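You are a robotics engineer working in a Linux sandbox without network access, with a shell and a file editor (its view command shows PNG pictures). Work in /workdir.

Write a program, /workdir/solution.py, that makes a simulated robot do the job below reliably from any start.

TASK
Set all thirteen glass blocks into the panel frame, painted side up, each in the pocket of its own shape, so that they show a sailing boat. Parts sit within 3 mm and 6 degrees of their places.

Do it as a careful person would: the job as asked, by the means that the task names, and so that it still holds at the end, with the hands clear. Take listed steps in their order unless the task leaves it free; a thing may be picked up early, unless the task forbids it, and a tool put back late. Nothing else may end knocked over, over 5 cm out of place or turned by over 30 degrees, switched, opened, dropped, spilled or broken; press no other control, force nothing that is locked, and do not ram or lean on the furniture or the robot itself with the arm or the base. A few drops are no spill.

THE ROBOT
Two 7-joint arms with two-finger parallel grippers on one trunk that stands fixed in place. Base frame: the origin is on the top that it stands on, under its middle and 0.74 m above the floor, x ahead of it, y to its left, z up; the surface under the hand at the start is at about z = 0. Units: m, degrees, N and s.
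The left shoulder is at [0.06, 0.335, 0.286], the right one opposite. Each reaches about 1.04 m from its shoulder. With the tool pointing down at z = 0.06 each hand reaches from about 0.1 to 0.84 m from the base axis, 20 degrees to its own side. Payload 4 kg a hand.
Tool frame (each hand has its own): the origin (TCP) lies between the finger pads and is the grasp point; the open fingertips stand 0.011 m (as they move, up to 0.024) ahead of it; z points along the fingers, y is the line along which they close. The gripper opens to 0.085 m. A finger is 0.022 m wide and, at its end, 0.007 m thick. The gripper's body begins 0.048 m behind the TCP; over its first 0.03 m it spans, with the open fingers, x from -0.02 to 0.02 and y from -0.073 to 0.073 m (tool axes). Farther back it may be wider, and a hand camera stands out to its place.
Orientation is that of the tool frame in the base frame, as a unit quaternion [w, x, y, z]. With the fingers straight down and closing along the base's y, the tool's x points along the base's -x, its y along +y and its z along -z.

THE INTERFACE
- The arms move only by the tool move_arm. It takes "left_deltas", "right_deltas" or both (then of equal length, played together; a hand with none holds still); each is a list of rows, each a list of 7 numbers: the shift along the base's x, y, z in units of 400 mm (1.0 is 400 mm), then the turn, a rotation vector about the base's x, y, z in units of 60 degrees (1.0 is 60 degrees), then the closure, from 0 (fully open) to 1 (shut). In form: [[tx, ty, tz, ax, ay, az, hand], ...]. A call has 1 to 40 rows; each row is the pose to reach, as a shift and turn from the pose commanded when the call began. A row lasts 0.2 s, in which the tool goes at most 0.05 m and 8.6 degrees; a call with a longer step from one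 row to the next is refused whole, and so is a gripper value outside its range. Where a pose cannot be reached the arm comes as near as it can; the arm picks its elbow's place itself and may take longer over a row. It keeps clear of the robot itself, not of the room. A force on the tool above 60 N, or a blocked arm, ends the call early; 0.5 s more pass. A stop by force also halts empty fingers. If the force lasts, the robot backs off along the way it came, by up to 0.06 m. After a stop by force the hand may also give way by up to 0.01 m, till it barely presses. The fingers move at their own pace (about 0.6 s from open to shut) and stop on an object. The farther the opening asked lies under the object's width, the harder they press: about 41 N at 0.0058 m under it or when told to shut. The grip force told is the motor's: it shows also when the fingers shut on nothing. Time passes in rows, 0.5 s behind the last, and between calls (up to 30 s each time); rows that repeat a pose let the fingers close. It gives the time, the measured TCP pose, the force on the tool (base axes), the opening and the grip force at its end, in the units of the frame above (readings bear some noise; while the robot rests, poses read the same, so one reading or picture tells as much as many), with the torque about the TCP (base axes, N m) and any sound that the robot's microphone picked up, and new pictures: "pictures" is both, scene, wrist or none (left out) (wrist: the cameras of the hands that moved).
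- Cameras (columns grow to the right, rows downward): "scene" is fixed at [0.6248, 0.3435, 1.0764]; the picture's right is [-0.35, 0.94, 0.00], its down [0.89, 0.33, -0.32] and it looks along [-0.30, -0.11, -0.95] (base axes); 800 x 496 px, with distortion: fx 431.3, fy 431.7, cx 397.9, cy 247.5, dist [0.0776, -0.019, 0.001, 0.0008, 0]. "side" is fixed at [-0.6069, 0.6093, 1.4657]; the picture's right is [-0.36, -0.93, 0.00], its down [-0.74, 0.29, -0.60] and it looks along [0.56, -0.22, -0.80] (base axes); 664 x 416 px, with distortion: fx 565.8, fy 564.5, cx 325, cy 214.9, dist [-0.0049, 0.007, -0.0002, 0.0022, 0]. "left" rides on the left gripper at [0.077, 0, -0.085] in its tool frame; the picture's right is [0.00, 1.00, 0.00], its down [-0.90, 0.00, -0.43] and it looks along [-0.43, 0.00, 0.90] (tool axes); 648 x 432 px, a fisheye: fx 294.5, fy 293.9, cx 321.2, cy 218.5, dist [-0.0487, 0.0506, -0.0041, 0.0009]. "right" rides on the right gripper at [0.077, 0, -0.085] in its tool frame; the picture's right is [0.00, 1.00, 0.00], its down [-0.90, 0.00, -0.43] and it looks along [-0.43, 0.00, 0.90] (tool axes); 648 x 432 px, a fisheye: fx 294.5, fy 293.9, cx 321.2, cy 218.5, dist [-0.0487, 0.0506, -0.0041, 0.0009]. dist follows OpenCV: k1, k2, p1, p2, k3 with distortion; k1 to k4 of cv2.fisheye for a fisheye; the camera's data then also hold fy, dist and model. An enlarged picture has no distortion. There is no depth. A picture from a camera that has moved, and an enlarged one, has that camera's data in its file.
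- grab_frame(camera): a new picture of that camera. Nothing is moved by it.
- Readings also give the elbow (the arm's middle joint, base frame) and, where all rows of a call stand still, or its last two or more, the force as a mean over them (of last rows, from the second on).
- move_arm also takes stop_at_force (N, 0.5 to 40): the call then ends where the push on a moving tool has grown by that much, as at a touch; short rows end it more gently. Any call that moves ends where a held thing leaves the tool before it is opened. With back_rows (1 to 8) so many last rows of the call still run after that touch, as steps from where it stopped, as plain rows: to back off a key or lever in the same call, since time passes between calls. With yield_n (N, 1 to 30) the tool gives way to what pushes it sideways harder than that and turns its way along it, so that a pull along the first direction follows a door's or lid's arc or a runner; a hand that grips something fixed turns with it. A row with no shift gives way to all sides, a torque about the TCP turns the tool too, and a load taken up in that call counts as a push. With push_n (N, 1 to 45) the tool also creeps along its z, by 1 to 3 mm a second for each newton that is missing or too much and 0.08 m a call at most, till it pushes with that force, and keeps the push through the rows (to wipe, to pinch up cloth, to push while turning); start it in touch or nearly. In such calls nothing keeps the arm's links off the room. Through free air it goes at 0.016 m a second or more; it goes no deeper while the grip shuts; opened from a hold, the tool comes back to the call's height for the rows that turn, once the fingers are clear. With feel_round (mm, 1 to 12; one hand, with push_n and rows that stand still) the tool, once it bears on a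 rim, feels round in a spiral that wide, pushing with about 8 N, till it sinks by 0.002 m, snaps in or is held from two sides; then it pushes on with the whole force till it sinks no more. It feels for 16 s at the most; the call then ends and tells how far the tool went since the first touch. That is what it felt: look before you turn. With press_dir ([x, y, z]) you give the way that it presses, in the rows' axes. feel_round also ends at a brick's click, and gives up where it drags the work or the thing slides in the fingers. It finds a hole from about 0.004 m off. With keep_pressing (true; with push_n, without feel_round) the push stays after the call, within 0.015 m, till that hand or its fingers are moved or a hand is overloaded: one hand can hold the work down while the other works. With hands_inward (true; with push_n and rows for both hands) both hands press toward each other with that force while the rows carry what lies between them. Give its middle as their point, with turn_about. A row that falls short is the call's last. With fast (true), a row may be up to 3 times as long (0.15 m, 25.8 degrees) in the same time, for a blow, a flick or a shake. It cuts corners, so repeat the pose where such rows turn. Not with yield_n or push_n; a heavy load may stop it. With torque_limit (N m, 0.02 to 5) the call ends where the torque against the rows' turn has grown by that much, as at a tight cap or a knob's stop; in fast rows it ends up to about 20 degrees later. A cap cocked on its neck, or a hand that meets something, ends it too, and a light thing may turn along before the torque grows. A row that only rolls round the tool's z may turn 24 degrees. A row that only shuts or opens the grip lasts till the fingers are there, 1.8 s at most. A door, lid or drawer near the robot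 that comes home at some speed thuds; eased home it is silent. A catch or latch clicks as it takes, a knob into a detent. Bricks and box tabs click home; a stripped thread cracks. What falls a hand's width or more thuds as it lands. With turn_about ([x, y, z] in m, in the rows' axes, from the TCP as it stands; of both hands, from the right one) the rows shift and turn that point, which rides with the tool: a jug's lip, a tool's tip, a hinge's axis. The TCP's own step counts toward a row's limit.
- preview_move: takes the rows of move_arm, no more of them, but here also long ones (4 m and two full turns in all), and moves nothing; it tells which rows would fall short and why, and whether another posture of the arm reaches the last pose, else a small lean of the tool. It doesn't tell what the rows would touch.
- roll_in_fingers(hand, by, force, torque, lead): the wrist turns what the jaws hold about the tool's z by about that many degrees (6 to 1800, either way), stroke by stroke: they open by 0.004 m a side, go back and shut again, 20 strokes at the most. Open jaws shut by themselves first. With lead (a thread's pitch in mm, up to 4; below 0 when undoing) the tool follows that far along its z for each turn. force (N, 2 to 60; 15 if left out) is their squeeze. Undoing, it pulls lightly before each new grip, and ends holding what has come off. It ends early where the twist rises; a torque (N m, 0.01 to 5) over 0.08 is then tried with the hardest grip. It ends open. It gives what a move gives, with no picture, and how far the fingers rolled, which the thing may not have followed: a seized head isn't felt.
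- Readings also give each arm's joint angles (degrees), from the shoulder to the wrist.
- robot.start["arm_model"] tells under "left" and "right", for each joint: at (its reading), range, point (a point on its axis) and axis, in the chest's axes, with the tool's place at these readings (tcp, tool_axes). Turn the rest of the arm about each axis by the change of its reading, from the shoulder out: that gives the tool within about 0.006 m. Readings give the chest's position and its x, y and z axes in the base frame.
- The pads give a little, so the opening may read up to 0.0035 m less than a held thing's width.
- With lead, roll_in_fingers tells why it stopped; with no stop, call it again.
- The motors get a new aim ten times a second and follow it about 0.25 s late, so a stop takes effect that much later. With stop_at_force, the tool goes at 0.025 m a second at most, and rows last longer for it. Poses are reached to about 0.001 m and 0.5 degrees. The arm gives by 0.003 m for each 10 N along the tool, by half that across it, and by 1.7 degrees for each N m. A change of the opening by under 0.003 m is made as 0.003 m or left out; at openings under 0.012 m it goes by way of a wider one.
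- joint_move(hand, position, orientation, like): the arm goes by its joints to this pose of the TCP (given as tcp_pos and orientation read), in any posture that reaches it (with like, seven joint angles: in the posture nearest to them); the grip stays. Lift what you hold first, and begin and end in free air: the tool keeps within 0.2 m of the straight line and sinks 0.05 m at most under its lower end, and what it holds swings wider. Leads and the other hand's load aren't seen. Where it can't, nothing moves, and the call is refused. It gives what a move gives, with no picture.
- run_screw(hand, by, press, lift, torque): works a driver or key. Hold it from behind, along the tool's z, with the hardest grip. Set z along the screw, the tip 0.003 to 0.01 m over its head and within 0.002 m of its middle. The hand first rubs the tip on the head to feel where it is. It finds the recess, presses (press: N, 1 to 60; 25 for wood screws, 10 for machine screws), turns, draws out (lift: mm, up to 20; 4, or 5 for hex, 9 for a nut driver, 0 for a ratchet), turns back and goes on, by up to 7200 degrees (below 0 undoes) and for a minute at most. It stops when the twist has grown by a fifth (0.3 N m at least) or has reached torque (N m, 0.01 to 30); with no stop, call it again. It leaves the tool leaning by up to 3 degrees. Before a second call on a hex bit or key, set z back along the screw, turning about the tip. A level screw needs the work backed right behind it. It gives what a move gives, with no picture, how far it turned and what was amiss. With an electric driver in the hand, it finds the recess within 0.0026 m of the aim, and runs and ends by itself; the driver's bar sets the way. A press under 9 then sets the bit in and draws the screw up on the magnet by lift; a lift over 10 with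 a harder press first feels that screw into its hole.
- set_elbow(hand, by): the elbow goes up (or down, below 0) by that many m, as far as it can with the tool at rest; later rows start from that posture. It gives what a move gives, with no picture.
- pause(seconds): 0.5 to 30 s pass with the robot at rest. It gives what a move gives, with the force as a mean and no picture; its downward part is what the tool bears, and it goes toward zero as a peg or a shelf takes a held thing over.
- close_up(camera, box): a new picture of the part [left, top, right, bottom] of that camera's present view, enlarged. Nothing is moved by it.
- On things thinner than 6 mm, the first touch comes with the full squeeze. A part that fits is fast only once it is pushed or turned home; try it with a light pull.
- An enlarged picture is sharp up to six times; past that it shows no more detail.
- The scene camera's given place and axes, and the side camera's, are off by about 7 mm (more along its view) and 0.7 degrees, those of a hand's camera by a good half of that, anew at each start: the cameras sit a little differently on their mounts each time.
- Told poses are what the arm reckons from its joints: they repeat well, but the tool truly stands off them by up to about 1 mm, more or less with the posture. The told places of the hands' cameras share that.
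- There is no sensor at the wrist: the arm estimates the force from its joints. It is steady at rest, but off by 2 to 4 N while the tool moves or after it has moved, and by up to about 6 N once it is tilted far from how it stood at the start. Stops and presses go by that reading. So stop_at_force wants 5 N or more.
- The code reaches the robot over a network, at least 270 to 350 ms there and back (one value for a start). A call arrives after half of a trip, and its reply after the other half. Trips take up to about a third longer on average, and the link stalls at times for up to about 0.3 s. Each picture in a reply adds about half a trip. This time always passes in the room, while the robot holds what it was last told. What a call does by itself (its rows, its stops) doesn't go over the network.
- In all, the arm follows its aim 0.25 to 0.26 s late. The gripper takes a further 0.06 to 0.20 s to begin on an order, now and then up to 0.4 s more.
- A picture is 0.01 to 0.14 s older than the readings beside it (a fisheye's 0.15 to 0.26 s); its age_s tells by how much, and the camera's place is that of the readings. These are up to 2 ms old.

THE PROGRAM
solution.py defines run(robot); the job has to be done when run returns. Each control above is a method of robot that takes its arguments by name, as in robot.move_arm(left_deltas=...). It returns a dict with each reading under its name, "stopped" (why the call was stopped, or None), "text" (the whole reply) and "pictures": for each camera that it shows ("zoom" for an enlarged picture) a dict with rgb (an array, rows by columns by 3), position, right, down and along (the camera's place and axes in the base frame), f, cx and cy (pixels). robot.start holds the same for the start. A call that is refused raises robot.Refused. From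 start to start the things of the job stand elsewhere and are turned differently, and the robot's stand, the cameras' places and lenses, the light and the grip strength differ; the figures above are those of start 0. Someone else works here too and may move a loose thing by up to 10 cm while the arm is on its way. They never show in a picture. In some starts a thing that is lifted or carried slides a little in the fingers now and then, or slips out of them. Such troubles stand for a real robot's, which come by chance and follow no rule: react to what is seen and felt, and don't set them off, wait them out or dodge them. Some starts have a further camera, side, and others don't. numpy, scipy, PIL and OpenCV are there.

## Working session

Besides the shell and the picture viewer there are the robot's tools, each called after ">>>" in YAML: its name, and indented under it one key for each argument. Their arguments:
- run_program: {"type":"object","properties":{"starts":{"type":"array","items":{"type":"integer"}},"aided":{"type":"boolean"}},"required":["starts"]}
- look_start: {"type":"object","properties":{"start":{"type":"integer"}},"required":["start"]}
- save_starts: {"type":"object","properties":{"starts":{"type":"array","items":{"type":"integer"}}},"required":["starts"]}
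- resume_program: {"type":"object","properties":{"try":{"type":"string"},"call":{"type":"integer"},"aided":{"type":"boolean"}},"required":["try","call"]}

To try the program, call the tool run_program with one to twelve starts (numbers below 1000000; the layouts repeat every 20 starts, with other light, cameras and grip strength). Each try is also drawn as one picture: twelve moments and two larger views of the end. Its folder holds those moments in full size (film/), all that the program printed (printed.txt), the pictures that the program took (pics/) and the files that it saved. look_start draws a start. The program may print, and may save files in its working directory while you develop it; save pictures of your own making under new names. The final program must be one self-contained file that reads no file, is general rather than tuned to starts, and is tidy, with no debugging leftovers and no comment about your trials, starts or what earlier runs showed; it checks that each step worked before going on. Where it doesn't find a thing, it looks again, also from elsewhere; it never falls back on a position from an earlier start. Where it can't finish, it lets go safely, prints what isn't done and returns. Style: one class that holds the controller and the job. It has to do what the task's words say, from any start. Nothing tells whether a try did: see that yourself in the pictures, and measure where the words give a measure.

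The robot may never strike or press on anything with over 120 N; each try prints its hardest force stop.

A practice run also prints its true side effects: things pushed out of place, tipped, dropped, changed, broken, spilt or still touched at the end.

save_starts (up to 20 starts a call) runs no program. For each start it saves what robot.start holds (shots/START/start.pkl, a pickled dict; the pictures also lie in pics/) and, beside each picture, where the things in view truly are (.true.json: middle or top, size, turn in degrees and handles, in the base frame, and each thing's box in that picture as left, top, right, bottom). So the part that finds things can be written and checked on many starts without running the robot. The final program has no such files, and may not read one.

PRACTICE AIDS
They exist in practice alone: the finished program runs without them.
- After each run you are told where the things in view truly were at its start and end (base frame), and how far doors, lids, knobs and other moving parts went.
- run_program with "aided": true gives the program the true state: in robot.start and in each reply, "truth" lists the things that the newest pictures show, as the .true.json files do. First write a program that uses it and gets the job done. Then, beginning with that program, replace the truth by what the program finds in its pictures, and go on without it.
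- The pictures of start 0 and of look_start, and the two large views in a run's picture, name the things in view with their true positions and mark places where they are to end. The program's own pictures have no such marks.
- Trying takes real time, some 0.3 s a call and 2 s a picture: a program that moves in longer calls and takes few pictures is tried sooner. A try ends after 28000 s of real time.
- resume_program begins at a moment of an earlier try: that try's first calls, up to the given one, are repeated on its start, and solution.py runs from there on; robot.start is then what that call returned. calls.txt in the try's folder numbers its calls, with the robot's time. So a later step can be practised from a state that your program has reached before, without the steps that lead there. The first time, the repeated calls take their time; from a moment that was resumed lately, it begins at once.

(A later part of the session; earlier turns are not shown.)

```bash
cd /workdir/dev; cat p4_det.py p5_kin.py
```

```text
def colour_gap(colours, tone, brightness=0.3):
    """The squared distance of colours from a paint's tone, in units of its usual scatter."""
    strength = np.hypot(tone[1], tone[2])
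    spread = np.array([brightness, 0.04 + 0.1 * strength, 0.03 + 0.05 * strength], np.float32)
    return (((colours - tone.astype(np.float32)) / spread) ** 2).sum(-1)


def search_blocks(view, names, low, high, z=BLOCK_HEIGHT, step=0.002):
    """Rough sightings of level painted tops at one height: each a name, a pose and a score (0 to 1)."""
    top = top_view(view, low, high, z, step)
    colours = tones(top.log) - view.wood.astype(np.float32)
    core, sightings = 2 * round(0.007 / step) + 1, []
    for name in names:
        shape = SHAPES[name]
        like = np.exp(-colour_gap(colours, shape.tone) / 8) * top.seen
        wide = 2 * round((shape.radius + 0.02) / step) + 1
        inner = cv2.blur(like, (core, core))
        answer = (inner - cv2.blur(like, (wide, wide))) * (inner > 0.45)
        for _ in range(3):
            _, height, _, place = cv2.minMaxLoc(answer)
            if height < 0.25:
                break
            cv2.circle(answer, place, round(1.5 * shape.radius / step), 0, -1)
            sightings.append(match_block(top, colours, shape, np.array(place), core // 2))
    return [sighting for sighting in sightings if sighting.score > 0.3]


def match_block(top, colours, shape, place, core):
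    """Lays a shape over the patch of even colour around one place of a top view."""
    def around(half):
        first = np.maximum(place - half, 0)
        return first, np.s_[first[1]:place[1] + half + 1, first[0]:place[0] + half + 1]

    def draw(pattern, placed):
        fill(pattern, placed(inset(shape.paint, -0.008)), -1)
        fill(pattern, placed(inset(shape.paint, -0.4 * top.step)), 0)
        fill(pattern, placed(inset(shape.paint, 0.6 * top.step)), 1)

    tone = np.median(colours[around(core)[1]].reshape(-1, 3), 0)
    first, window = around(round((2 * shape.radius + 0.01) / top.step))
    like = np.exp(-colour_gap(colours[window], tone, brightness=0.1) / 12)
    like = ((like - 0.5) * top.seen[window]).astype(np.float32)
    patch = SimpleNamespace(low=top.low + first * top.step, step=top.step, z=top.z)
    radius = shape.radius + 0.01
    _, rough = best_match(like, patch, draw, radius, np.radians(np.arange(0, 360, 7.5)))
    score, found = best_match(like, patch, draw, radius, yaw_of(rough) + np.radians([-5, -2.5, 0, 2.5, 5]))
    return SimpleNamespace(name=shape.name, pose=found, score=score - 0.02 * colour_gap(tone, shape.tone))



def share_out(sightings, names):
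    """Gives each name the pose of one sighting, so that no place has two names and the scores are highest."""
    spots = []
    for sighting in sorted(sightings, key=lambda each: -each.score):
        spot = next((spot for spot in spots if apart(spot[0].pose, sighting.pose) < 0.028), None)
        if spot is None:
            spots.append([sighting])
        elif all(each.name != sighting.name for each in spot):
            spot.append(sighting)
    best = {(names.index(each.name), column): each for column, spot in enumerate(spots) for each in spot}
    gains = np.zeros((len(names), len(spots)))
    for cell, sighting in best.items():
        gains[cell] = max(sighting.score - 0.45, 0)
    return {best[cell].name: best[cell].pose
            for cell in zip(*linear_sum_assignment(gains, maximize=True)) if gains[cell] > 0}


def spot_frame(view, middle, radius, angles, filled=()):
    """The best fit of the frame near a point, guessed from its lattice and from the blocks set in it."""
    low, high = middle[:2] - radius - 0.16, middle[:2] + radius + 0.16
    guesses = [search_frame(view, low, high, angles)[1]]
    seen = sorted(search_blocks(view, filled, low, high, SEATED_TOP), key=lambda each: -each.score)
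    guesses += [each.pose @ inverse(SHAPES[each.name].seat) for each in seen[:5]]
    fits = [fit_frame(view, guess, (0.01, 0.01, 0.006, 0.01, 0.01, 0.06), 0.008, filled) for guess in guesses]
    return max(fits, key=lambda fit: fit.support * fit.count)


def fit_resting(view, shape, guess):
    """The exact pose of a block that lies about as guessed, or None."""
    fit = fit_paint(view, shape, guess, (0.004, 0.004, 0.001, 0.008, 0.008, 0.1), 0.003)
    same_plane = abs(fit.pose[2, 3] - guess[2, 3]) < 0.0025 and fit.pose[:3, 2] @ guess[:3, 2] > 0.998
    return fit.pose if is_whole(fit) and same_plane else None


def fits_anyhow(view, shape, middle, radius):
    """Exact poses of a block near a point, which may lean on something or lie on top of it; the best first."""
    leans = [(0, 0, 0)] + [0.35 * np.array((np.cos(way), np.sin(way), 0)) for way in np.radians(np.arange(0, 360, 60))]
    guesses = []
    for z in (0.027, 0.038, 0.051):
        for rough in search_blocks(view, [shape.name], middle[:2] - radius, middle[:2] + radius, z):
            for lean in leans:
                plane, seen = pose(rough.pose[:3, 3], lean), copy_of(view)
                seen.pose = inverse(plane) @ view.pose
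                near = np.full(2, shape.radius + 0.02)
                guesses += [(each.score, plane @ each.pose) for each in search_blocks(seen, [shape.name], -near, near, 0)]
    fits = [fit_paint(view, shape, guess, (0.008, 0.008, 0.012, 0.25, 0.25, 0.15), 0.004)
            for _, guess in sorted(guesses, key=lambda each: -each[0])[:25]]
    return [fit.pose for fit in sorted(fits, key=lambda fit: fit.error / (fit.support + 0.01) ** 4)
            if is_whole(fit) and fit.error < 0.4 and -0.003 < apply(fit.pose, shape.corners)[:, 2].min() < 0.033]


def fit_held(view, shape, guess):
    """The exact pose of a block between the fingers, where it may have slid or swung, or None."""
    view = copy_of(view)
    view.open[:] = 1
    slides = itertools.product((0, -0.006, 0.006), (0, -0.005), np.radians([0, -12, 12, -25, 25, -40, 40]))
    for along, down, swing in sorted(slides, key=lambda slide: np.abs(slide) @ (1, 1, 0.03)):
        start = guess @ pose((along, 0, down - 0.005), (0, swing, 0)) @ pose((0, 0, 0.005))
        fit = fit_paint(view, shape, start, (0.004, 0.0015, 0.004, 0.02, 0.15, 0.02), 0.004)
        if is_whole(fit):
            return fit.pose
    return None

# ----------------------------------------------------------------------------- the robot's shape

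FULL_OPENING = 0.085
# Balls (x, y, z, radius) that enclose the trunk, in the base frame.
TRUNK_BALLS = np.array(
    [(0, 0, 0.02, 0.056), (0, 0, 0.065, 0.036), (-0.075, 0, 0.097, 0.04)]
    + [(x, y, 0.097, 0.014) for x in np.arange(0.062, -0.05, -0.016) for y in (-0.015, 0.015)]
    + [(0.02 - 0.31 * z, 0, z, 0.03) for z in np.arange(0.13, 0.85, 0.04)])
HEAD_BALL = (-0.17, 0, 0.93, 0.13)
# Balls that enclose the shut hand in the tool frame, and the share of the opening that each moves along y.
HAND_BALLS = np.array(
    [(0, 0, z, 0.041, 0) for z in (-0.26, -0.22, -0.18, -0.145, -0.118)]
    + [(0.08, 0, -0.098, 0.022, 0), (0, 0, -0.085, 0.032, 0), (0, 0, -0.05, 0.028, 0)]
    + [(x, side * y, z, radius, side * share) for x, y, z, radius, share in (
        (0.052, 0.026, -0.155, 0.028, 0), (-0.04, 0.018, -0.1, 0.028, 0), (0, 0.05, -0.078, 0.021, 0),
        (0, 0.034, -0.05, 0.019, 0.22), (0, 0.016, -0.024, 0.018, 0.47), (0, 0.006, 0.004, 0.014, 0.5))
       for side in (-1, 1)])
# Balls along the arm: the joint whose point starts the link, the fraction of the way, the radius.
ARM_BALLS = ([(1, part, 0.054) for part in (0.25, 0.42, 0.59, 0.76)] + [(3, 0, 0.064)]
             + [(3, part, 0.048) for part in (0.3, 0.5, 0.7)] + [(3, 1, 0.052)])
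UPPER_ARM, FOREARM, HAND, FINGERS = slice(0, 5), slice(5, 9), slice(9, None), -2
BALL_RADII = np.r_[[ball[2] for ball in ARM_BALLS], HAND_BALLS[:, 3]]
POINTING_DOWN = pose(turn=(0, np.pi, 0))


def tip_length(opening):
    """How far the fingertips stand ahead of the TCP."""
    return np.interp(opening, (0.015, 0.029, 0.045, 0.06, 0.073, 0.085),
                     (0.024, 0.0235, 0.0217, 0.019, 0.0157, 0.011))


def hand_bodies(opening):
    """The corners of convex bodies that cover the gripper, in the tool frame."""
    tip, half = tip_length(opening), opening / 2
    finger = [(half - 0.001, tip), (half + 0.014, tip), (half + 0.014, tip - 0.04), (half - 0.001, tip - 0.04)]
    link = [(half - 0.002, tip - 0.036), (half + 0.032, tip - 0.036), (0.066, -0.09), (0.005, -0.075)]
    palm = [(0, -0.046), (0.04, -0.05), (0.04, -0.08), (0, -0.08)]
    return [np.array([(x, side * y, z) for y, z in section for x in (-width, width)])
            for section, width in ((finger, 0.0115), (link, 0.02), (palm, 0.022)) for side in (-1, 1)]


def make_chain(model, chest):
    """An arm's joints in the base frame, with all of them at zero (the arm then stands straight up)."""
    points, axes = apply(chest, model["point"]), np.array(model["axis"]) @ chest[:3, :3].T
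    tool = pose(model["tcp"])
    tool[:3, :3] = Rotation.from_matrix(np.array(model["tool_axes"]).T).as_matrix()
    tool = chest @ tool
    for joint, angle in enumerate(np.radians(model["at"])):
        axes[joint] /= np.linalg.norm(axes[joint])
        back = pose(points[joint]) @ pose(turn=-angle * axes[joint]) @ pose(-points[joint])
        points, tool = np.vstack([points[:joint], apply(back, points[joint:])]), back @ tool
        axes[joint:] = axes[joint:] @ back[:3, :3].T
    cross = np.cross(np.eye(3)[None], axes[:, None])
    column = [(*points[0, :2], z, 0.05) for z in np.arange(0.02, points[1, 2] - 0.03, 0.04)]
    limits = np.radians(model["range"])
    limits[3, 0] = np.radians(8)  # a straight elbow cannot be steered
    return SimpleNamespace(
        points=points, axes=axes, tool=tool, cross=cross, square=cross @ cross, limits=limits,
        signs=np.sign(axes.sum(1)), shoulder=np.r_[points[0, :2], points[1, 2]],
        column=np.array(column + [(*points[0, :2], points[1, 2], 0.064)]))


def forward(chain, joints):
    """Joint points, joint axes and tool poses for an array of postures."""
    turn, point = np.eye(3), np.broadcast_to(chain.points[0], joints.shape[:-1] + (3,))
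    steps = np.diff(np.vstack([chain.points, chain.tool[:3, 3]]), axis=0)
    sines, cosines = np.sin(joints)[..., None, None], np.cos(joints)[..., None, None]
    points, axes = [], []
    for joint in range(7):
        turn = turn @ (np.eye(3) + sines[..., joint, :, :] * chain.cross[joint]
                       + (1 - cosines[..., joint, :, :]) * chain.square[joint])
        points.append(point)
        axes.append(turn @ chain.axes[joint])
        point = point + turn @ steps[joint]
    tools = np.zeros(joints.shape[:-1] + (4, 4))
    tools[..., :3, :3], tools[..., :3, 3], tools[..., 3, 3] = turn @ chain.tool[:3, :3], point, 1
    return np.stack(points, -2), np.stack(axes, -2), tools


def step_towards(chain, joints, targets):
    """The least change of joints towards tool poses, as the arm makes it, and how far off they were."""
    points, axes, tools = forward(chain, joints)
    miss = np.concatenate([targets[:, :3, 3] - tools[:, :3, 3],
                           np.cross(tools[:, :3, :3], targets[:, :3, :3], axis=1).sum(2) / 2], 1)
    slopes = np.concatenate([np.cross(axes, tools[:, None, :3, 3] - points), axes], 2)
    step = slopes @ np.linalg.solve(slopes.swapaxes(1, 2) @ slopes + 1e-5 * np.eye(6), miss[..., None])
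    return joints + np.clip(step[..., 0], -0.6, 0.6), np.linalg.norm(miss, axis=1)


def solve_postures(chain, tools, swivels):
    """Postures for tool poses, with the elbow swung from its highest place: the poses' numbers and the joints."""
    index, swivel, side = (grid.ravel() for grid in np.meshgrid(np.arange(len(tools)), swivels, (1, -1)))
    tools = np.asarray(tools)[index]
    upper, fore = np.diff(chain.points[1::2, 2])
    line = tools[:, :3, 3] - (chain.tool[2, 3] - chain.points[5, 2]) * tools[:, :3, 2] - chain.shoulder
    span = np.linalg.norm(line, axis=1)[:, None]
    along = line / span
    level = np.cross((0, 0, 1), along)
    level /= np.linalg.norm(level, axis=1)[:, None]
    cosine = np.clip((upper ** 2 + span ** 2 - fore ** 2) / (2 * upper * span), -1, 0.999)
    arm = cosine * along + np.sqrt(1 - cosine ** 2) * (
        np.cos(swivel)[:, None] * np.cross(along, level) + np.sin(swivel)[:, None] * level)
    first = np.column_stack([np.arctan2(side * arm[:, 1], side * arm[:, 0]), side * np.arccos(arm[:, 2])])
    shoulder = Rotation.from_euler("ZY", first)
    x, y, z = shoulder.inv().apply(line - upper * arm).T
    second = np.column_stack([np.arctan2(y, x), np.arctan2(np.hypot(x, y), z)])
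    wrist = (shoulder * Rotation.from_euler("ZY", second)).inv().as_matrix() @ tools[:, :3, :3] @ chain.tool[:3, :3].T
    third = np.column_stack([np.arctan2(wrist[:, 1, 2], wrist[:, 0, 2]), np.arccos(np.clip(wrist[:, 2, 2], -1, 1)),
                             np.arctan2(wrist[:, 2, 1], -wrist[:, 2, 0])])
    bent_back = np.abs(third[:, 0]) > 2.2
    third[bent_back] = wrap(third[bent_back] * (1, -1, 1) + (np.pi, 0, np.pi))
    joints = np.hstack([first, second, third]) * chain.signs
    for _ in range(4):
        joints, miss = step_towards(chain, joints, tools)
    joints = wrap(joints)
    keep = (miss < 1e-3) & (np.abs(joints[:, 2]) < 2.0)
    return index[keep], joints[keep]


def follow(chain, joints, paths):
    """The postures in which the arm runs through paths of tool poses, and whether it can."""
    postures, able = [], np.ones(len(joints), bool)
    for targets in np.swapaxes(paths, 0, 1):
        before = joints
        for _ in range(3):
            joints, miss = step_towards(chain, joints, targets)
        able &= (miss < 0.005) & (np.abs(joints - before).max(1) < 0.7)
        postures.append(joints)
    return np.stack(postures, 1), able


def ball_centres(chain, joints, opening=FULL_OPENING):
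    points, _, tools = forward(chain, joints)
    arm = [points[..., joint, :] * (1 - part) + points[..., joint + 2, :] * part for joint, part, _ in ARM_BALLS]
    hand = HAND_BALLS[:, :3] + HAND_BALLS[:, 4:] * (0, opening, 0)
    hand = hand @ tools[..., :3, :3].swapaxes(-1, -2) + tools[..., None, :3, 3]
    return np.concatenate([np.stack(arm, -2), hand], -2).astype(np.float32)


def arm_balls(chain, joints):
    """The balls of an arm's moving links in one or several postures."""
    centres = ball_centres(chain, joints)
    return np.concatenate([centres, np.broadcast_to(BALL_RADII[:, None], centres.shape[:-1] + (1,))], -1).reshape(-1, 4)


def ball_gap(centres, radii, others):
    """The least gap between each set of balls and some other balls."""
    others = others.astype(np.float32)
    square = (centres ** 2).sum(-1)[..., None] - 2 * centres @ others[:, :3].T + (others[:, :3] ** 2).sum(1)
    return ((np.sqrt(np.maximum(square, 0)) - others[:, 3]).min(-1) - radii).min(-1)


def hide_balls(view, balls):
    local = apply(inverse(view.pose), balls[:, :3])
    distance = np.linalg.norm(local, axis=1)
    for centre, radius, far, ahead in zip(to_pixels(view.lens, local), balls[:, 3], distance, local[:, 2]):
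        if ahead > 0.3 * far and np.abs(centre).max() < 4000:
            size = 1.1 * view.lens.focus[0] * radius / (far if view.lens.fisheye else ahead)
            cv2.circle(view.open, (int(centre[0]), int(centre[1])), int(min(size, 2000)) + 2, 0, -1)


def table_outline(views, balls):
    """The convex outline of the wooden top and of some balls. Beyond it there may be walls or furniture."""
    low, high, step = np.array([-0.5, -1.1]), np.array([1.3, 1.3]), 0.006
    votes = 0
    for view in views:
        top = top_view(view, low, high, 0, step)
        colours = cv2.blur(tones(top.log) - view.wood, (3, 3))
        wood = (np.abs(colours[..., 1]) < 0.13) & (np.abs(colours[..., 2]) < 0.05) & (colours[..., 0] > -0.6)
        fineness = view.lens.focus[0] * view.pose[2, 3] / ((top.grid - view.pose[:3, 3]) ** 2).sum(-1)
        votes = votes + np.where(wood, 1, -1) * top.seen * fineness * (fineness > 110)
    wood = cv2.morphologyEx((votes > 0).astype(np.uint8), cv2.MORPH_OPEN, np.ones((9, 9), np.uint8))
    for ball in balls:
        cv2.circle(wood, np.round((ball[:2] - low) / step).astype(int).tolist(), round(ball[3] / step), 1, -1)
    return low + cv2.approxPolyDP(cv2.convexHull(cv2.findNonZero(wood)), 1.0, True)[:, 0] * step
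```

```bash
cd /workdir/dev; cat p6_plan.py hook.py rl.py anom.py lib.py
```

```text
# ----------------------------------------------------------------------------- planning

HOVER = 0.08  # how far above a grip the hand waits and looks
CARRY_HEIGHT = BLOCK_HEIGHT + 0.044  # of a carried block's top
RIM = FRAME_TOP - POCKET_FLOOR + 0.003  # a block this far above its seat is clear of the pocket
GRIP_GAP, RELEASE_GAP = 0.014, 0.005  # openings over a block's width
SQUEEZED = 0.013  # the opening asked for while a block is held
DEEPEST_FALL = 0.0042  # a block is let go at most this far above its pocket's floor
LEAST_GAP, EASY_GAP = 0.008, 0.04
RELAY_COST = 2.0  # of setting a block down on the way, on the scale of the other costs
TRAVEL_FLOOR = 0.07
PITCHES = range(-16, 57, 8)  # degrees; beyond these the camera sees a held block too flatly
SWIVELS = np.radians([0, -18, 18, -38, 38])
JOINT_WEIGHTS = np.array([1, 1, 1, 1, 0.6, 0.6, 0.25])
# Joints 2 to 6 of postures that keep an arm close to its own foot.
FOLDS = np.radians([(-10, 0, 120, 0, 70), (0, 0, 85, 0, 95), (-20, 0, 60, 0, 95), (-15, 0, 30, 0, 20)])


def clearance(chain, joints, room, floor=0.0, opening=FULL_OPENING):
    """How far an arm keeps from the room, from itself and (0.1 m a radian) from its joints' ends."""
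    centres = ball_centres(chain, joints, opening)
    normals = inward_normals(room.outline)
    inside = centres[..., :2] @ normals.T - (normals * room.outline).sum(1) - BALL_RADII[:, None]
    inside[..., UPPER_ARM, normals[:, 0] > 0.3] += 0.1  # the elbow may lean over the table's near edge
    folded = np.linalg.norm(centres[..., HAND, None, :] - centres[..., None, UPPER_ARM, :], axis=-1)
    return np.min([
        ball_gap(centres, BALL_RADII, room.balls),
        ball_gap(centres[..., FOREARM.start:, :], BALL_RADII[FOREARM.start:], chain.column),
        inside.min((-1, -2)),
        (folded - BALL_RADII[HAND, None] - BALL_RADII[UPPER_ARM]).min((-1, -2)),
        (centres[..., 2] - BALL_RADII)[..., :FINGERS].min(-1) - floor,
        0.1 * np.minimum(joints - chain.limits[:, 0], chain.limits[:, 1] - joints).min(-1)], 0)


def effort(joints, others):
    return np.linalg.norm((joints - others) * JOINT_WEIGHTS, axis=-1)


def tightness(gap):
    return np.where(gap > LEAST_GAP, np.maximum(EASY_GAP - gap, 0) ** 2 / (0.02 * np.maximum(gap, LEAST_GAP)), np.inf)


def posture_cost(joints, now):
    """Prefers an elbow that stands high, in a posture near the present one."""
    return 0.15 * effort(joints, now) + 0.25 * joints[:, 2] ** 2 + 0.1 * joints[:, 4] ** 2


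def between(corners, steps):
    """Evenly spaced postures along the lines through each set of corner postures."""
    parts = np.arange(steps)[:, None] / steps
    lines = corners[..., :-1, None, :] * (1 - parts) + corners[..., 1:, None, :] * parts
    return np.concatenate([lines.reshape(*corners.shape[:-2], -1, 7), corners[..., -1:, :]], -2)


def find_way(chain, start, goal, room):
    """The corner postures of a free way from one posture to another, or None."""
    ends = clearance(chain, np.array([start, goal]), room, TRAVEL_FLOOR)
    needed = np.interp(np.linspace(0, 1, 43), (0, 0.2, 0.8, 1), np.minimum((ends[0], 1, 1, ends[1]), 0.03)) - 0.006
    random = np.random.default_rng(0)
    for count, spread in ((1, 0), (40, 0.05), (80, 0.2), (150, 0.45), (300, 0.8)):
        ways = start + np.linspace(0, 1, 4)[:, None] * (goal - start) + np.zeros((count, 1, 1))
        if spread:
            vias = start + np.sort(random.random((count, 2, 1)), 1) * (goal - start)
            fold = FOLDS[random.integers(len(FOLDS), size=(count, 1))]
            vias[..., 1:6] += random.random((count, 1, 1)) * min(1, 8 * spread) * (fold - vias[..., 1:6])
            ways[:, 1:3] = vias + spread * random.normal(size=(count, 2, 7)) * (1, 0.5, 1, 0.5, 1, 0.5, 1)
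        free = (clearance(chain, between(ways, 14), room, TRAVEL_FLOOR) > needed).all(1)
        if free.any():
            best = ways[free][effort(ways[free, 1:], ways[free, :-1]).sum(1).argmin()]
            return best if spread else best[::3]
    return None


def finger_points(width, opening):
    """The fingers' lowest corners in the tool frame, holding a block and opened around it."""
    corners = ((0.011, 0.001, 0), (0.011, 0.007, 0), (0.0075, 0.0135, 0.0065), (0.011, 0.007, 0.012),
               (0.018, 0.03, 0.036))
    return np.array([(x * half, side * (gap / 2 + y), tip_length(width) - back) for half, y, back in corners
                     for gap in (width, opening) for side in (-1, 1) for x in (-1, 0, 1)])


def headroom(tools, points, bodies, margin):
    """How far points that ride with tool poses stay above the table and above bodies (pose, outline) on it."""
    points = points @ tools[..., :3, :3].swapaxes(-1, -2) + tools[..., None, :3, 3]
    floor = np.zeros(points.shape[:-1])
    for place, polygon in bodies:
        corners = apply(place, at_height(polygon, 0))
        floor = np.maximum(floor, (depth_inside(corners[:, :2], points) > -margin) * corners[:, 2].max())
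    return (points[..., 2] - floor).min(-1)


def grips_of(shape, skews, pitches, rolls):
    """Kinds of grip on a block, each in several depths. A grip has the tool's pose in the block's frame.

    The fingers close on the parallel sides, or askew, so that the block turns into them.
    """
    short = min(shape.body[:2], shape.body[2:], key=lambda side: np.ptp(side[:, 0]))
    middle = np.array([short[:, 0].mean() / 2, 0])
    kinds = []
    for skew in np.radians(skews):
        x, y = turned(outline(shape.body - middle, 0.001, 0)[0], -skew).T
        span = 2 * np.abs(y[np.abs(x) < 0.014]).max()
        for flip, pitch, roll in itertools.product((0, np.pi), np.radians(pitches), np.radians(rolls)):
            lean = pose(turn=(0, 0, flip + skew)) @ pose(turn=(roll, pitch, 0)) @ POINTING_DOWN
            width = span + BLOCK_HEIGHT * abs(roll) / 2
            cost = 3 * abs(skew) + max(2.5 * pitch, -4 * pitch) + 8 * abs(roll)
            kinds.append([SimpleNamespace(
                pose=pose((*middle, -depth)) @ lean @ pose((0, 0, -tip_length(shape.width))), width=width,
                spare=spare, kind=(flip + skew, pitch, roll), cost=cost + 60 * (0.012 - depth) + 80 * (GRIP_GAP - spare))
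                for depth in (0.012, 0.009, 0.0075, 0.0055) for spare in (GRIP_GAP, 0.007)
                if depth > 0.003 + span * abs(roll) / 2 and width + spare < FULL_OPENING])
    return kinds


def route(source, way):
    """The poses of a block that is carried from above one pose to above the goal of a way."""
    height = max(CARRY_HEIGHT, source[2, 3] + 0.025)
    line = way.goal[:2, 3] - source[:2, 3]
    aside = way.bulge * line[::-1] * (1, -1) / max(np.linalg.norm(line), 0.1)
    turn = way.turn + wrap(yaw_of(way.goal) - yaw_of(source) - way.turn)
    lean = turn_of(inverse(levelled(source, 0)) @ source)
    poses = []
    for part in np.linspace(0, 1, 19):
        arch = part * (1 - part)
        place = source[:2, 3] + (part + way.lag * arch) * line + 4 * arch * aside
        poses.append(flat_pose(*place, height, yaw_of(source) + (part - way.lag * arch) * turn)
                     @ pose(turn=max(0, 1 - 4 * part) * lean))
    return poses


def ways_to(source, goals, winding):
    """Ways to turn a block towards each goal: on a straight line, or also on bent ones."""
    ways = []
    for goal in goals:
        short = wrap(yaw_of(goal) - yaw_of(source))
        for turn in (short, short - 2 * np.pi * np.sign(short)):
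            for bulge, lag in itertools.product((0, -0.1, 0.1), (0, -1, 1)) if winding else [(0, 0)]:
                if abs(turn) < 5.3:
                    ways.append(SimpleNamespace(goal=goal, turn=turn, bulge=bulge, lag=lag,
                                                cost=0.08 * abs(turn) + 2 * abs(bulge) + 0.1 * abs(lag)))
    return ways


def backed(tools, height):
    """Tool poses drawn back to a height: straight up past a pocket's rim, and then along their lean."""
    result = tools.copy()
    result[..., :2, 3] -= 1.1 * max(height - RIM, 0) * tools[..., :2, 2]
    result[..., 2, 3] += height
    return result


def stations(source, way, grips):
    """The tool's poses for each grip pose: gripping, hovering, lifting, carrying, lowering and leaving."""
    lift = CARRY_HEIGHT - SEATED_TOP
    stops = ([(source, 0), (source, HOVER), (source, RIM)] + [(raised(each, -lift), lift) for each in route(source, way)]
             + [(way.goal, RIM), (way.goal, 0), (way.goal, HOVER)])
    return np.stack([backed(place @ grips, height) for place, height in stops], -3)


def best_carry(arm, room, source, grips, ways):
    """The cheapest grip, posture and way in which an arm can carry a block, or None."""
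    opening = max(grip.width + grip.spare for grip in grips)
    index, joints = solve_postures(arm.chain, [source @ grip.pose for grip in grips], SWIVELS)
    cost = np.array([grips[i].cost for i in index]) + posture_cost(joints, arm.joints)
    at_source = cost + tightness(clearance(arm.chain, joints, room, opening=opening))
    starts = [i for i in np.argsort(at_source)[:40] if np.isfinite(at_source[i])]
    if not starts:
        return None
    way, start = np.array(list(itertools.product(range(len(ways)), starts))).T
    held = np.array([grips[i].pose for i in index[starts]])
    postures, able = follow(arm.chain, joints[start], np.concatenate([stations(source, each, held) for each in ways]))
    able &= ((postures > arm.chain.limits[:, 0]) & (postures < arm.chain.limits[:, 1])).all((1, 2))
    if not able.any():
        return None
    start, way, postures = start[able], way[able], postures[able]
    gap = clearance(arm.chain, postures, room, opening=opening).min(1)
    cost = cost[start] + tightness(gap) + [ways[i].cost for i in way] + 0.25 * postures[:, -2, 2] ** 2
    best = cost.argmin()
    if np.isinf(cost[best]):
        return None
    return SimpleNamespace(arm=arm, source=source, grip=grips[index[start[best]]], way=ways[way[best]],
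                           postures=postures[best], gap=gap[best], cost=cost[best])


def rows_through(start, poses, closure):
    """Rows for move_arm that lead through poses, as shifts and turns from a start."""
    rows, last = [], np.zeros(3)
    for target in poses:
        turn = turn_of(target @ inverse(start))
        other = turn * (1 - 2 * np.pi / max(np.linalg.norm(turn), 1e-6))
        last = min(turn, other, key=lambda each: np.linalg.norm(each - last))
        rows.append([*((target[:3, 3] - start[:3, 3]) / 0.4).tolist(), *(last / np.radians(60)).tolist(), closure])
    return rows


def in_steps(start, poses):
    """Fills in a line of poses, so that each step fits into one row."""
    steps = []
    for before, after in zip([start, *poses], poses):
        shift, turn = after[:3, 3] - before[:3, 3], turn_of(inverse(before) @ after)
        count = 1 + int(max(np.linalg.norm(shift) / 0.03, np.linalg.norm(turn) / np.radians(7.5)))
        steps += [shifted(before @ pose(turn=turn * part), shift * part) for part in np.arange(1, count + 1) / count]
    return steps


# ======================= development hook (not part of the final program)
import pickle as _pk, time as _tm, traceback as _tb
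_LOG=open('trace.txt','w'); _REC=[]; _ST=SimpleNamespace(n=0,t=0,depth=0,truth={},pic=None)
def _say(*a):
    print('%3d %6.1f'%(_ST.n,_ST.t),'  '*_ST.depth+' '.join(str(x) for x in a),file=_LOG,flush=True)
def _p(x):
    if isinstance(x,np.ndarray) and x.shape==(4,4): return '<%.1f %.1f %.1f y%.1f t%.1f>'%(*(x[:3,3]*1000),np.degrees(yaw_of(x)),np.degrees(tilt_of(x)))
    if isinstance(x,np.ndarray): return str(np.round(x,3).tolist()) if x.size<8 else 'arr%s'%(x.shape,)
    if isinstance(x,SimpleNamespace):
        if hasattr(x,'way'): return 'plan(%s kind=%s gcost=%.2f turn=%.0f b=%s l=%s gap=%.3f cost=%.2f q=%s goal=%s)'%(x.arm.name,np.round(np.degrees(x.grip.kind)).tolist(),x.grip.cost,np.degrees(x.way.turn),x.way.bulge,x.way.lag,x.gap,x.cost,np.round(np.degrees(x.postures[1])).tolist(),_p(x.way.goal))
        if hasattr(x,'support'): return 'fit(%s s=%.2f n=%d e=%.2f %s)'%(_p(x.pose),x.support,x.count,x.error,{k:round(v,2) for k,v in x.groups.items()})
        return getattr(x,'name','ns')
    if isinstance(x,(list,tuple)): return '['+', '.join(_p(y) for y in x[:3])+(' ..%d'%len(x) if len(x)>3 else '')+']'
    if isinstance(x,float): return '%.4f'%x
    return str(x)[:60]
def _wrap(f,name,skip,pre):
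    def g(*a,**k):
        if pre: _say(name,*[_p(x) for x in a[skip:]])
        _ST.depth+=1; t=_tm.process_time()
        try: r=f(*a,**k)
        finally: _ST.depth-=1
        t=_tm.process_time()-t
        if not pre or r is not None: _say('=',name,*([] if pre else [_p(x) for x in a[skip:skip+1]]),'->',_p(r),'(%.1fs)'%t if t>.5 else '')
        return r
    return g
for _n in 'transfer insert lower let_go set_down take look_for search inspect calibrate check_panel find_frame look_at'.split(): setattr(Glazier,_n,_wrap(getattr(Glazier,_n),_n,1,True))
for _n in 'direct_plan relay_plan make_room travel in_reach is_free'.split(): setattr(Glazier,_n,_wrap(getattr(Glazier,_n),_n,1,False))
for _n in 'fit_frame fit_resting fit_held fits_anyhow solve_mount'.split(): globals()[_n]=_wrap(globals()[_n],_n,1,False)
_fp=fit_paint
def fit_paint(view,shape,*a):
    r=_fp(view,shape,*a)
    if r.support>.55 or _ST.depth<0: _say('paint',shape.name,_p(r))
    return r
_vo=Glazier.view_of
def _view_of(self,name,picture,wide=True):
    v=_vo(self,name,picture,wide)
    _REC.append(dict(call=_ST.n,cam=name,wide=wide,picture={k:x for k,x in picture.items() if k!='rgb'},correction=self.cameras[name].correction,wood=v.wood,
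        png=cv2.imencode('.png',np.asarray(picture['rgb']))[1],open=cv2.imencode('.png',v.open)[1],frame=self.frame,places=dict(self.places),seated=list(self.seated),table=self.table,
        arms={a.name:(a.tool,a.joints,a.opening) for a in self.arms},truth=_ST.truth))
    _say('view',len(_REC)-1,name,'wide' if wide else 'zoom')
    return v
Glazier.view_of=_view_of
_no=Glazier.note
def _note(self,name,place):
    _no(self,name,place)
    t=min((twist_of(inverse(s)@place) for s in self.seats(name)),key=np.linalg.norm)
    _say('note',name,_p(place),'SEATED' if name in self.seated else '',(np.round(t[:3]*1000,2),np.round(np.degrees(t[3:]),2)) if np.linalg.norm(t[:3])<.03 else '')
Glazier.note=_note
class _Robot:
    def __init__(s,r): s.r=r; s.start=r.start; s.Refused=r.Refused
    def __getattr__(s,n):
        def f(**k):
            try: r=getattr(s.r,n)(**k)
            except s.Refused as e:
                _say('REFUSED',n,e,k if n=='joint_move' else ''); raise
            _ST.n+=1; _ST.t=r.get('time_s',_ST.t)
            if 'truth' in r: _ST.truth=r['truth']
            h=k.get('hand') or ('left' if 'left_deltas' in k else 'right')
            if n in('move_arm','joint_move'):
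                extra=[l for l in r['text'].split('\n') if not any(l.startswith(p) for p in('time_s','left_','right_','chest','left joints allow','right joints allow'))]
                _say(n,h,len(k.get(h+'_deltas',[])) or '',r[h+'_tcp_pos'],'w',r[h+'_width'],'F',r[h+'_contact_force'],'g',r[h+'_grip_force'],'q',r[h+'_joint angles'],
                     'dq %.1f'%np.abs(np.array(k['like'])-r[h+'_joint angles']).max() if 'like' in k else '','STOP '+str(r['stopped']) if r['stopped'] else '',*extra)
            elif n=='preview_move' and 'fall short' in r['text']: _say(n,r['text'][:500])
            return r
        return f
def run(robot):
    t=_tm.time()
    try: Glazier(_Robot(robot)).work()
    except Exception: _tb.print_exc(); _say(_tb.format_exc())
    finally:
        _pk.dump(_REC,open('views.pkl','wb')); print('calls',_ST.n,'views',len(_REC),'robot time %.0f'%_ST.t,'real %.0f'%(_tm.time()-t),'cpu %.0f'%_tm.process_time())
from lib import *
def recs(run):
    return pickle.load(open(glob.glob('/workdir/runs/%03d_*/views.pkl'%run)[0],'rb'))
def getview(r):
    p=dict(r['picture']); p['rgb']=cv2.imdecode(r['png'],1); v=make_view(p,r['correction']); v.open=cv2.imdecode(r['open'],0); v.wood=r['wood']; return v
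def shown(v): return (v.rgb*np.where(v.open[...,None],1,[1,.7,1.0])).astype(np.uint8)
if __name__=='__main__':
    import sys
    R=recs(int(sys.argv[1])); I=list(map(int,sys.argv[2:]))
    n=len(I); cols=1 if n==1 else 2 if n<=4 else 3 if n<=6 else 4
    sheet([shown(getview(R[i])) for i in I],'/tmp/a.png',cols=cols,size=(600,600) if n<=6 else (440,440),labels=I)
import sys,glob,re,numpy as np
for pat in sys.argv[1:]:
  for f in sorted(glob.glob('/workdir/runs/%s*/trace.txt'%pat)):
    print('=====',f.split('/')[-2]); cur=''; offs=[]; F=[]; ctx=''; slides=[]; fin=False; sup=[]
    for l in open(f):
        l=l.rstrip(); t=l[11:].strip(); head=l[:10]
        m=re.match(r'transfer (.*) plan\((.*?) gcost',t)
        if m: cur=m.group(1)+' '+m.group(2).replace('kind=','').replace('.0','')
        if t.startswith('check_panel'): fin=True; cur='final'
        for k in ('take','lower','set_down','let_go','insert'):
            if t.startswith(k+' '): ctx=k
        m=re.search(r'SEATED \(array\(\[(.*?)\]\), array\(\[(.*?)\]',t)
        if m: offs.append([float(x) for x in (m.group(1)+','+m.group(2)).split(',')])
        m=re.search(r'F \[(.*?)\]',t)
        if m: F.append((round(np.linalg.norm([float(x) for x in m.group(1).split(',')]),1),head.split()[0],ctx))
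        m=re.search(r'fit_held .* -> <\S+ \S+ (\S+) y\S+ t(\S+)>',t)
        if m: slides.append('%.0f/%.0f'%(66-float(m.group(1)),float(m.group(2))))
        m=re.search(r'= fit_frame .* s=(\S+) n=(\d+)',t)
        if m and cur: sup.append((float(m.group(1)),int(m.group(2))))
        m=re.search(r' dq (\S+)',t)
        bad=('STOP' in t or 'REFUSED' in t or 'fall short' in t or 'Traceback' in t or re.search(r'= (fit_held|take|lower|insert|is_free|in_reach|travel|make_room|inspect|look_for|find_frame|search).*-> (None|False)',t)
             or t.startswith(('look_for','search ','find_frame','set_down')) and cur or 'fits_anyhow' in t or (m and float(m.group(1))>6))
        if bad: print(head,'[%s]'%cur,re.sub(r' q \[.*?\]','',t)[:190])
    o=np.abs(np.array(offs or [[0]*6])); print('  seated max',o.max(0).round(1).tolist(),'F',sorted(F)[-3:],'\n  held',' '.join(slides),'\n  frame min',sorted(sup)[:3],min(sup or [(0,0)],key=lambda x:x[1]))
import glob,os,pickle,json
for _f in sorted(glob.glob('/workdir/dev/p[0-9]*_*.py')): exec(compile(open(_f).read(),_f,'exec'))
from common import load
from show import sheet
np.set_printoptions(precision=3,suppress=True,linewidth=170)
TN={'skyA':'left sky','skyB':'right sky','pale':'pale blue'}
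NAMES=list(SHAPES)
def tpose(name,t):
    if name=='frame': return flat_pose(*t['centre'][:2],FRAME_TOP,np.radians(t['yaw']))
    b=SHAPES[name].body; c=(b.min(0)+b.max(0))/2
    return flat_pose(*t['centre'][:2],t['foot_top_z'][1],np.radians(t['yaw']))@pose((-c[0],-c[1],0))
def truth(s):
    d,th=load(s)
    return d,{TN.get(n,n):tpose(TN.get(n,n),t) for n,t in th.items()}
def rawview(p): return SimpleNamespace(lens=lens_of(p),pose=told_pose(p),rgb=p['rgb'])
def draw(im,view,poly,T,col=(255,0,255),z=0,k=1):
    pts=outline(poly,0.01,0)[0]; uv=(project(view,apply(T,at_height(pts,z)))+.5)*k-.5
    cv2.polylines(im,[np.round(np.clip(uv,-3000,3000)*16).astype(np.int32)],True,col,1,cv2.LINE_AA,4)
def chest_of(d):
    c=pose(d['chest position']); c[:3,:3]=Rotation.from_matrix(np.array(d['chest axes']).T).as_matrix(); return c
def tool_of(r,h):
    t=pose(r[h+'_tcp_pos']); t[:3,:3]=Rotation.from_quat(np.roll(r[h+'_orientation'],-1)).as_matrix(); return t
```

```bash
cd /workdir/dev; sed -n 1,300p p7_job.py
```

```text
# ----------------------------------------------------------------------------- the job

# Rows without filled neighbours leave more room for the fingers, so every other row comes first.
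ORDER = sorted(SHAPES, key=lambda name: (0, 2, 3, 1).index(SHAPES[name].row))
MOST_TRIES = 10
TOUCH_FORCE = 8


class Glazier:
    """The controller of both arms and their cameras, and the job that they do."""

    def __init__(self, robot):
        self.robot = robot
        start = robot.start
        chest = pose(start["chest position"])
        chest[:3, :3] = Rotation.from_matrix(np.transpose(start["chest axes"])).as_matrix()
        self.arms = [SimpleNamespace(name=name, chain=make_chain(start["arm_model"][name], chest), closure=0.0)
                     for name in ("left", "right")]
        self.read(start)
        for arm in self.arms:
            arm.mount = inverse(arm.tool) @ told_pose(start["pictures"][arm.name])
        self.cameras = {name: SimpleNamespace(lens=lens_of(picture), correction=np.eye(4), wood=None)
                        for name, picture in start["pictures"].items()}
        self.fixed_cameras = [name for name in self.cameras if name not in ("left", "right")]
        self.table = None  # the outline of the table
        self.frame = None  # the pose of the frame
        self.places = {}  # the poses of the loose blocks, as far as they are known
        self.seated = []  # the blocks that were seen in their pockets
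        self.mirages = []  # names and poses of blocks that turned out not to be there
        self.setbacks = {name: [] for name in SHAPES}  # the kinds of grip that came to nothing
        self.tries = dict.fromkeys(SHAPES, 0)

    # ------------------------------------------------------------------------- moving

    def read(self, reply):
        for arm in self.arms:
            arm.tool = pose(reply[f"{arm.name}_tcp_pos"])
            arm.tool[:3, :3] = Rotation.from_quat(np.roll(reply[f"{arm.name}_orientation"], -1)).as_matrix()
            arm.joints = np.radians(reply[f"{arm.name}_joint angles"])
            arm.opening = reply[f"{arm.name}_width"]

    def other(self, arm):
        return self.arms[arm is self.arms[0]]

    def room_for(self, arm, with_other_arm=False):
        other = self.other(arm)
        balls = [TRUNK_BALLS, [HEAD_BALL], other.chain.column]
        if with_other_arm:
            balls.append(arm_balls(other.chain, other.joints))
        return SimpleNamespace(outline=self.table, balls=np.vstack(balls))

    def move(self, arm, poses, opening=None, feeling=False):
        """Moves the tool through poses, if need be slowly and only until it touches. Tells if it arrived."""
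        if opening is not None:
            arm.closure = float(np.clip(1 - opening / FULL_OPENING, 0, 1))
        steps = in_steps(arm.tool, poses) + poses[-1:]
        for first in range(0, len(steps), 36):
            orders = {f"{arm.name}_deltas": rows_through(arm.tool, steps[first:first + 36], arm.closure)}
            if feeling:
                orders["stop_at_force"] = TOUCH_FORCE
            reply = self.robot.move_arm(**orders)
            self.read(reply)
            if reply["stopped"] or not is_near(arm.tool, steps[:first + 36][-1], 0.004, 2.5):
                return False
        return True

    def set_opening(self, arm, opening):
        arm.closure = float(np.clip(1 - opening / FULL_OPENING, 0, 1))
        self.read(self.robot.move_arm(**{f"{arm.name}_deltas": [[0, 0, 0, 0, 0, 0, arm.closure]] * 3}))

    def rise(self, arm, by=HOVER):
        """Draws the tool back and up, slowly at first."""
        self.move(arm, [backed(arm.tool, height) for height in (0.004, RIM, by)])

    def in_reach(self, arm, poses):
        """Whether the robot itself holds that the tool can run through these poses."""
        reply = self.robot.preview_move(**{f"{arm.name}_deltas": rows_through(arm.tool, poses, arm.closure)})
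        return "fall short" not in reply["text"]

    def is_free(self, arm, poses):
        """Whether the arm stays clear of the room and of the other arm on its way through tool poses."""
        postures, able = follow(arm.chain, arm.joints[None], np.array([in_steps(arm.tool, poses)]))
        return able[0] and clearance(arm.chain, postures, self.room_for(arm, True), opening=arm.opening).min() > 0.003

    def swing(self, arm, way):
        """Leads an arm by its joints along a way, in pieces short enough that it cannot stray."""
        for start, end in zip(way, way[1:]):
            for joints in np.linspace(start, end, 2 + int(effort(start, end) / 0.9))[1:]:
                tool = forward(arm.chain, joints)[2]
                try:
                    self.read(self.robot.joint_move(
                        hand=arm.name, position=tool[:3, 3].tolist(), like=np.degrees(joints).tolist(),
                        orientation=np.roll(Rotation.from_matrix(tool[:3, :3]).as_quat(), 1).tolist()))
                except self.robot.Refused:
                    return False
                if effort(arm.joints, joints) > 0.25:
                    return False
        return True

    def make_room(self, arm, postures):
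        """Folds the other arm away if it stands where this one is to pass."""
        other, swept = self.other(arm), arm_balls(arm.chain, postures)
        if ball_gap(ball_centres(other.chain, other.joints), BALL_RADII, swept) > EASY_GAP:
            return True
        rests = np.array([(heading, *fold, np.clip(other.joints[6], -2.5, 2.5))
                          for heading in np.radians(np.arange(-150, 151, 15)) for fold in FOLDS])
        gap = ball_gap(ball_centres(other.chain, rests), BALL_RADII, swept)
        cost = (tightness(np.minimum(gap, clearance(other.chain, rests, self.room_for(other), TRAVEL_FLOOR)))
                + 0.3 * effort(rests, other.joints) - 4 * np.minimum(gap, 0.25))
        for best in np.argsort(cost)[:min(4, np.isfinite(cost).sum())]:
            way = find_way(other.chain, other.joints, rests[best], self.room_for(other, True))
            if way is not None:
                return self.swing(other, way)
        return False

    def travel(self, arm, goal, onward=()):
        """Brings an empty hand's arm into a posture, with room for the postures that are to follow."""
        way = find_way(arm.chain, arm.joints, goal, self.room_for(arm))
        return (way is not None and self.make_room(arm, np.vstack([between(way, 14), *onward]))
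                and self.swing(arm, way))

    def look_at(self, arms, point, distance, unlike=()):
        """Points one arm's camera at a point, if it can from another side than some headings. Returns that arm."""
        stands = np.array(list(itertools.product(np.radians(np.arange(0, 360, 30)), (0, 0.25, -0.35), (1, 1.4))))
        heading, pitch, farther = stands.T
        cost = np.abs(pitch) + 2 * farther + sum(2 * np.maximum(np.cos(heading - each) - 0.1, 0) for each in unlike)
        options = []
        for arm in arms:
            tools = np.array([pose(turn=(0, 0, yaw)) @ pose(turn=(0, tilt, 0)) @ POINTING_DOWN
                              for yaw, tilt, _ in stands])
            cameras = tools @ arm.mount
            tools[:, :3, 3] = point - cameras[:, :3, 3] - distance * farther[:, None] * cameras[:, :3, 2]
            index, joints = solve_postures(arm.chain, tools, SWIVELS[:3])
            gap = clearance(arm.chain, joints, self.room_for(arm), TRAVEL_FLOOR)
            total = cost[index] + posture_cost(joints, arm.joints) + tightness(gap - 0.01)
            options += [(total[i], arm, joints[i], heading[index[i]]) for i in np.flatnonzero(np.isfinite(total))]
        for _, arm, joints, chosen in sorted(options, key=lambda option: option[0])[:5]:
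            if self.travel(arm, joints):
                if arm.closure > 0:
                    self.set_opening(arm, FULL_OPENING)
                arm.heading = chosen
                return arm
        return None

    # ------------------------------------------------------------------------- seeing

    def view_of(self, name, picture, wide=True):
        """A camera's picture as a view in which the robot itself is left out."""
        camera = self.cameras[name]
        view = make_view(picture, camera.correction)
        for arm in self.arms:
            if arm.name == name:
                for body in hand_bodies(arm.opening):
                    hide(view, apply(arm.tool, body))
            elif wide:
                hide_balls(view, arm_balls(arm.chain, arm.joints))
        if wide:
            hide_balls(view, np.vstack([TRUNK_BALLS, *(arm.chain.column for arm in self.arms)]))
        wood = wood_tone(view) if wide or camera.wood is None else None
        view.wood = camera.wood = camera.wood if wood is None else wood
        return view

    def wide_views(self, names):
        views = [self.view_of(name, self.robot.grab_frame(camera=name)["pictures"][name]) for name in names]
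        return [view for view in views if view.wood is not None]

    def zoom(self, arm, points):
        """An enlarged view of some points through a hand's camera."""
        camera = self.cameras[arm.name]
        pixels = to_pixels(camera.lens, apply(inverse(arm.tool @ arm.mount @ camera.correction), points))
        low = np.clip(pixels.min(0), (70, 0), camera.lens.size - (180, 110))
        high = np.clip(pixels.max(0), low + 110, camera.lens.size - (70, 0))
        reply = self.robot.close_up(camera=arm.name, box=np.r_[low, high].astype(int).tolist())
        return self.view_of(arm.name, reply["pictures"]["zoom"], wide=False)

    def table_points(self, spacing, margin):
        """A grid of points on the table that an arm can reach."""
        axes = [np.arange(low, high, spacing) for low, high in zip(self.table.min(0) + margin, self.table.max(0))]
        points = np.array(list(itertools.product(*axes)))
        reach = np.min([np.linalg.norm(points - arm.chain.shoulder[:2], axis=1) for arm in self.arms], 0)
        return points[(depth_inside(self.table, points) > margin - 0.001) & (reach < 0.85)]

    def sweep(self, near):
        """Yields wide views: first of the fixed cameras, then from over ever farther parts of the table."""
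        yield self.wide_views(self.fixed_cameras)
        for point in sorted(self.table_points(0.24, 0.1), key=lambda point: np.linalg.norm(point - near[:2])):
            arm = self.look_at(self.arms, np.r_[point, 0], 0.33)
            if arm is not None:
                yield self.wide_views([arm.name, "scene"])

    def find_frame(self, views):
        """Finds the frame anywhere on the table in wide views."""
        middle, radius = (self.table.min(0) + self.table.max(0)) / 2, np.ptp(self.table, axis=0) / 2 - 0.16
        for view in sorted(views, key=lambda view: view.pose[2, 3]):
            fit = spot_frame(view, middle, radius, np.radians(np.arange(0, 360, 4)), self.seated)
            if is_firm(fit) and fit.count > 300 - 20 * len(self.seated):
                self.frame = levelled(fit.pose, FRAME_TOP)
                return True
        return False

    def track_frame(self, view):
        """Measures the frame anew in a close view. Tells if it is still about where it was."""
        spread = (0.003, 0.003, 0.0003, 0.0015, 0.0015, 0.02)
        fit = fit_frame(view, levelled(self.frame, FRAME_TOP), spread, 0.005, self.seated)
        if is_firm(fit):
            self.frame = fit.pose
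        return is_firm(fit)

    def calibrate(self, arm):
        """Finds how a hand's camera sits on its mount, from three views of the frame."""
        sights, headings = [], []
        for aim in ring(np.zeros(3), 0.045)[[0, 4, 8, 2, 6, 10, 1]]:
            if self.look_at([arm], apply(self.frame, aim), 0.26, headings[-2:]) is None:
                continue
            headings.append(arm.heading)
            view = self.zoom(arm, apply(self.frame, at_height(inset(FRAME_OUTLINE, -0.02), 0)))
            fit = fit_frame(view, self.frame, (0.01, 0.01, 0.005, 0.015, 0.015, 0.04), 0.012)
            if not is_firm(fit):
                self.find_frame(self.wide_views([arm.name]))
                continue
            self.frame = levelled(fit.pose, FRAME_TOP)
            sights.append((view.told, inverse(view.pose) @ fit.pose))
            if len(sights) >= 3:
                correction, frame, miss = solve_mount(sights[-3:], self.frame)
                if miss < 4:
                    self.cameras[arm.name].correction, self.frame = correction, frame
                    return

    def get_bearings(self):
        """Finds the table, the frame and the blocks, and corrects the cameras on the frame."""
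        views = {name: self.view_of(name, picture) for name, picture in self.robot.start["pictures"].items()}
        views = {name: view for name, view in views.items() if view.wood is not None}
        robot = np.vstack([balls for arm in self.arms for balls in (arm.chain.column, arm_balls(arm.chain, arm.joints))])
        self.table = table_outline(views.values(), robot)
        if not (self.find_frame(views.values()) or any(map(self.find_frame, self.sweep(self.table.mean(0))))):
            return False
        for arm in self.arms:
            self.calibrate(arm)
        for name, view in views.items():
            camera = self.cameras[name]
            if name in self.fixed_cameras:
                fit = spot_frame(view, self.frame[:3, 3], 0.03, yaw_of(self.frame) + np.radians([-2, 0, 2]))
                if is_firm(fit) and is_near(fit.pose, self.frame, 0.035, 3):
                    camera.correction = inverse(view.told) @ self.frame @ inverse(fit.pose) @ view.pose
            view.pose = view.told @ camera.correction
        self.table = table_outline(views.values(), robot)
        self.survey(views.values())
        return True

    def survey(self, views):
        """Notes rough places for the blocks that are missing, from wide views."""
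        names = [name for name in SHAPES if name not in self.seated and name not in self.places]
        sightings = []
        for view in map(copy_of, views):
            hide(view, apply(self.frame, prism(FRAME_OUTLINE, -FRAME_TOP, 0.014 if self.seated else 0)), margin=1)
            sightings += search_blocks(view, names, self.table.min(0), self.table.max(0))
        self.places.update(share_out([
            each for each in sightings
            if depth_inside(self.table, each.pose[:2, 3]) > 0.02 and not self.is_mirage(each.name, each.pose)
            and all(apart(each.pose, place) > 0.028 for place in self.places.values())], names))

    def is_mirage(self, name, place):
        """Whether a block has been looked for in vain at a place more than once."""
        return sum(name == other and apart(place, where) < 0.02 for other, where in self.mirages) > 1

    def note(self, name, place):
        """Keeps the exact pose of a block, or counts it as seated."""
        self.places = {other: where for other, where in self.places.items()
                       if other != name and np.linalg.norm(where[:3, 3] - place[:3, 3]) > 0.02}
        if any(is_near(place, seat, 0.002, 3) for seat in self.seats(name)):
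            self.seated.append(name)
        elif is_near(place, levelled(place, BLOCK_HEIGHT), 0.002, 2.5):
            self.places[name] = levelled(place, BLOCK_HEIGHT)
        else:
            self.places[name] = place

    def inspect(self, arm, name, point, radius):
        """Looks closely round a point and notes the blocks there. Tells if the named one is among them."""
        view, shape = self.zoom(arm, ring(point, radius)), SHAPES[name]
        place = fit_resting(view, shape, self.places[name]) if name in self.places else None
        if place is None and view.wood is not None:
            loose = [other for other in SHAPES if other not in self.seated]
            flat = {each.name: exact for each in search_blocks(view, loose, point[:2] - radius, point[:2] + radius)
                    if (exact := fit_resting(view, SHAPES[each.name], each.pose)) is not None}
            place = flat.pop(name, None)
            for other, where in flat.items():
                self.note(other, where)
            if place is None:
                taken = [*flat.values(), *(self.seats(other)[0] for other in self.seated)]
                place = next((each for each in fits_anyhow(view, shape, point, radius) if not self.is_mirage(name, each)
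                              and all(np.linalg.norm(each[:3, 3] - where[:3, 3]) > 0.018 for where in taken)), None)
        if place is None:
            return False
        if apart(place, self.frame) < 0.17:
            hide(view, apply(place, shape.corners))
            self.track_frame(view)
        self.note(name, place)
        return True
```

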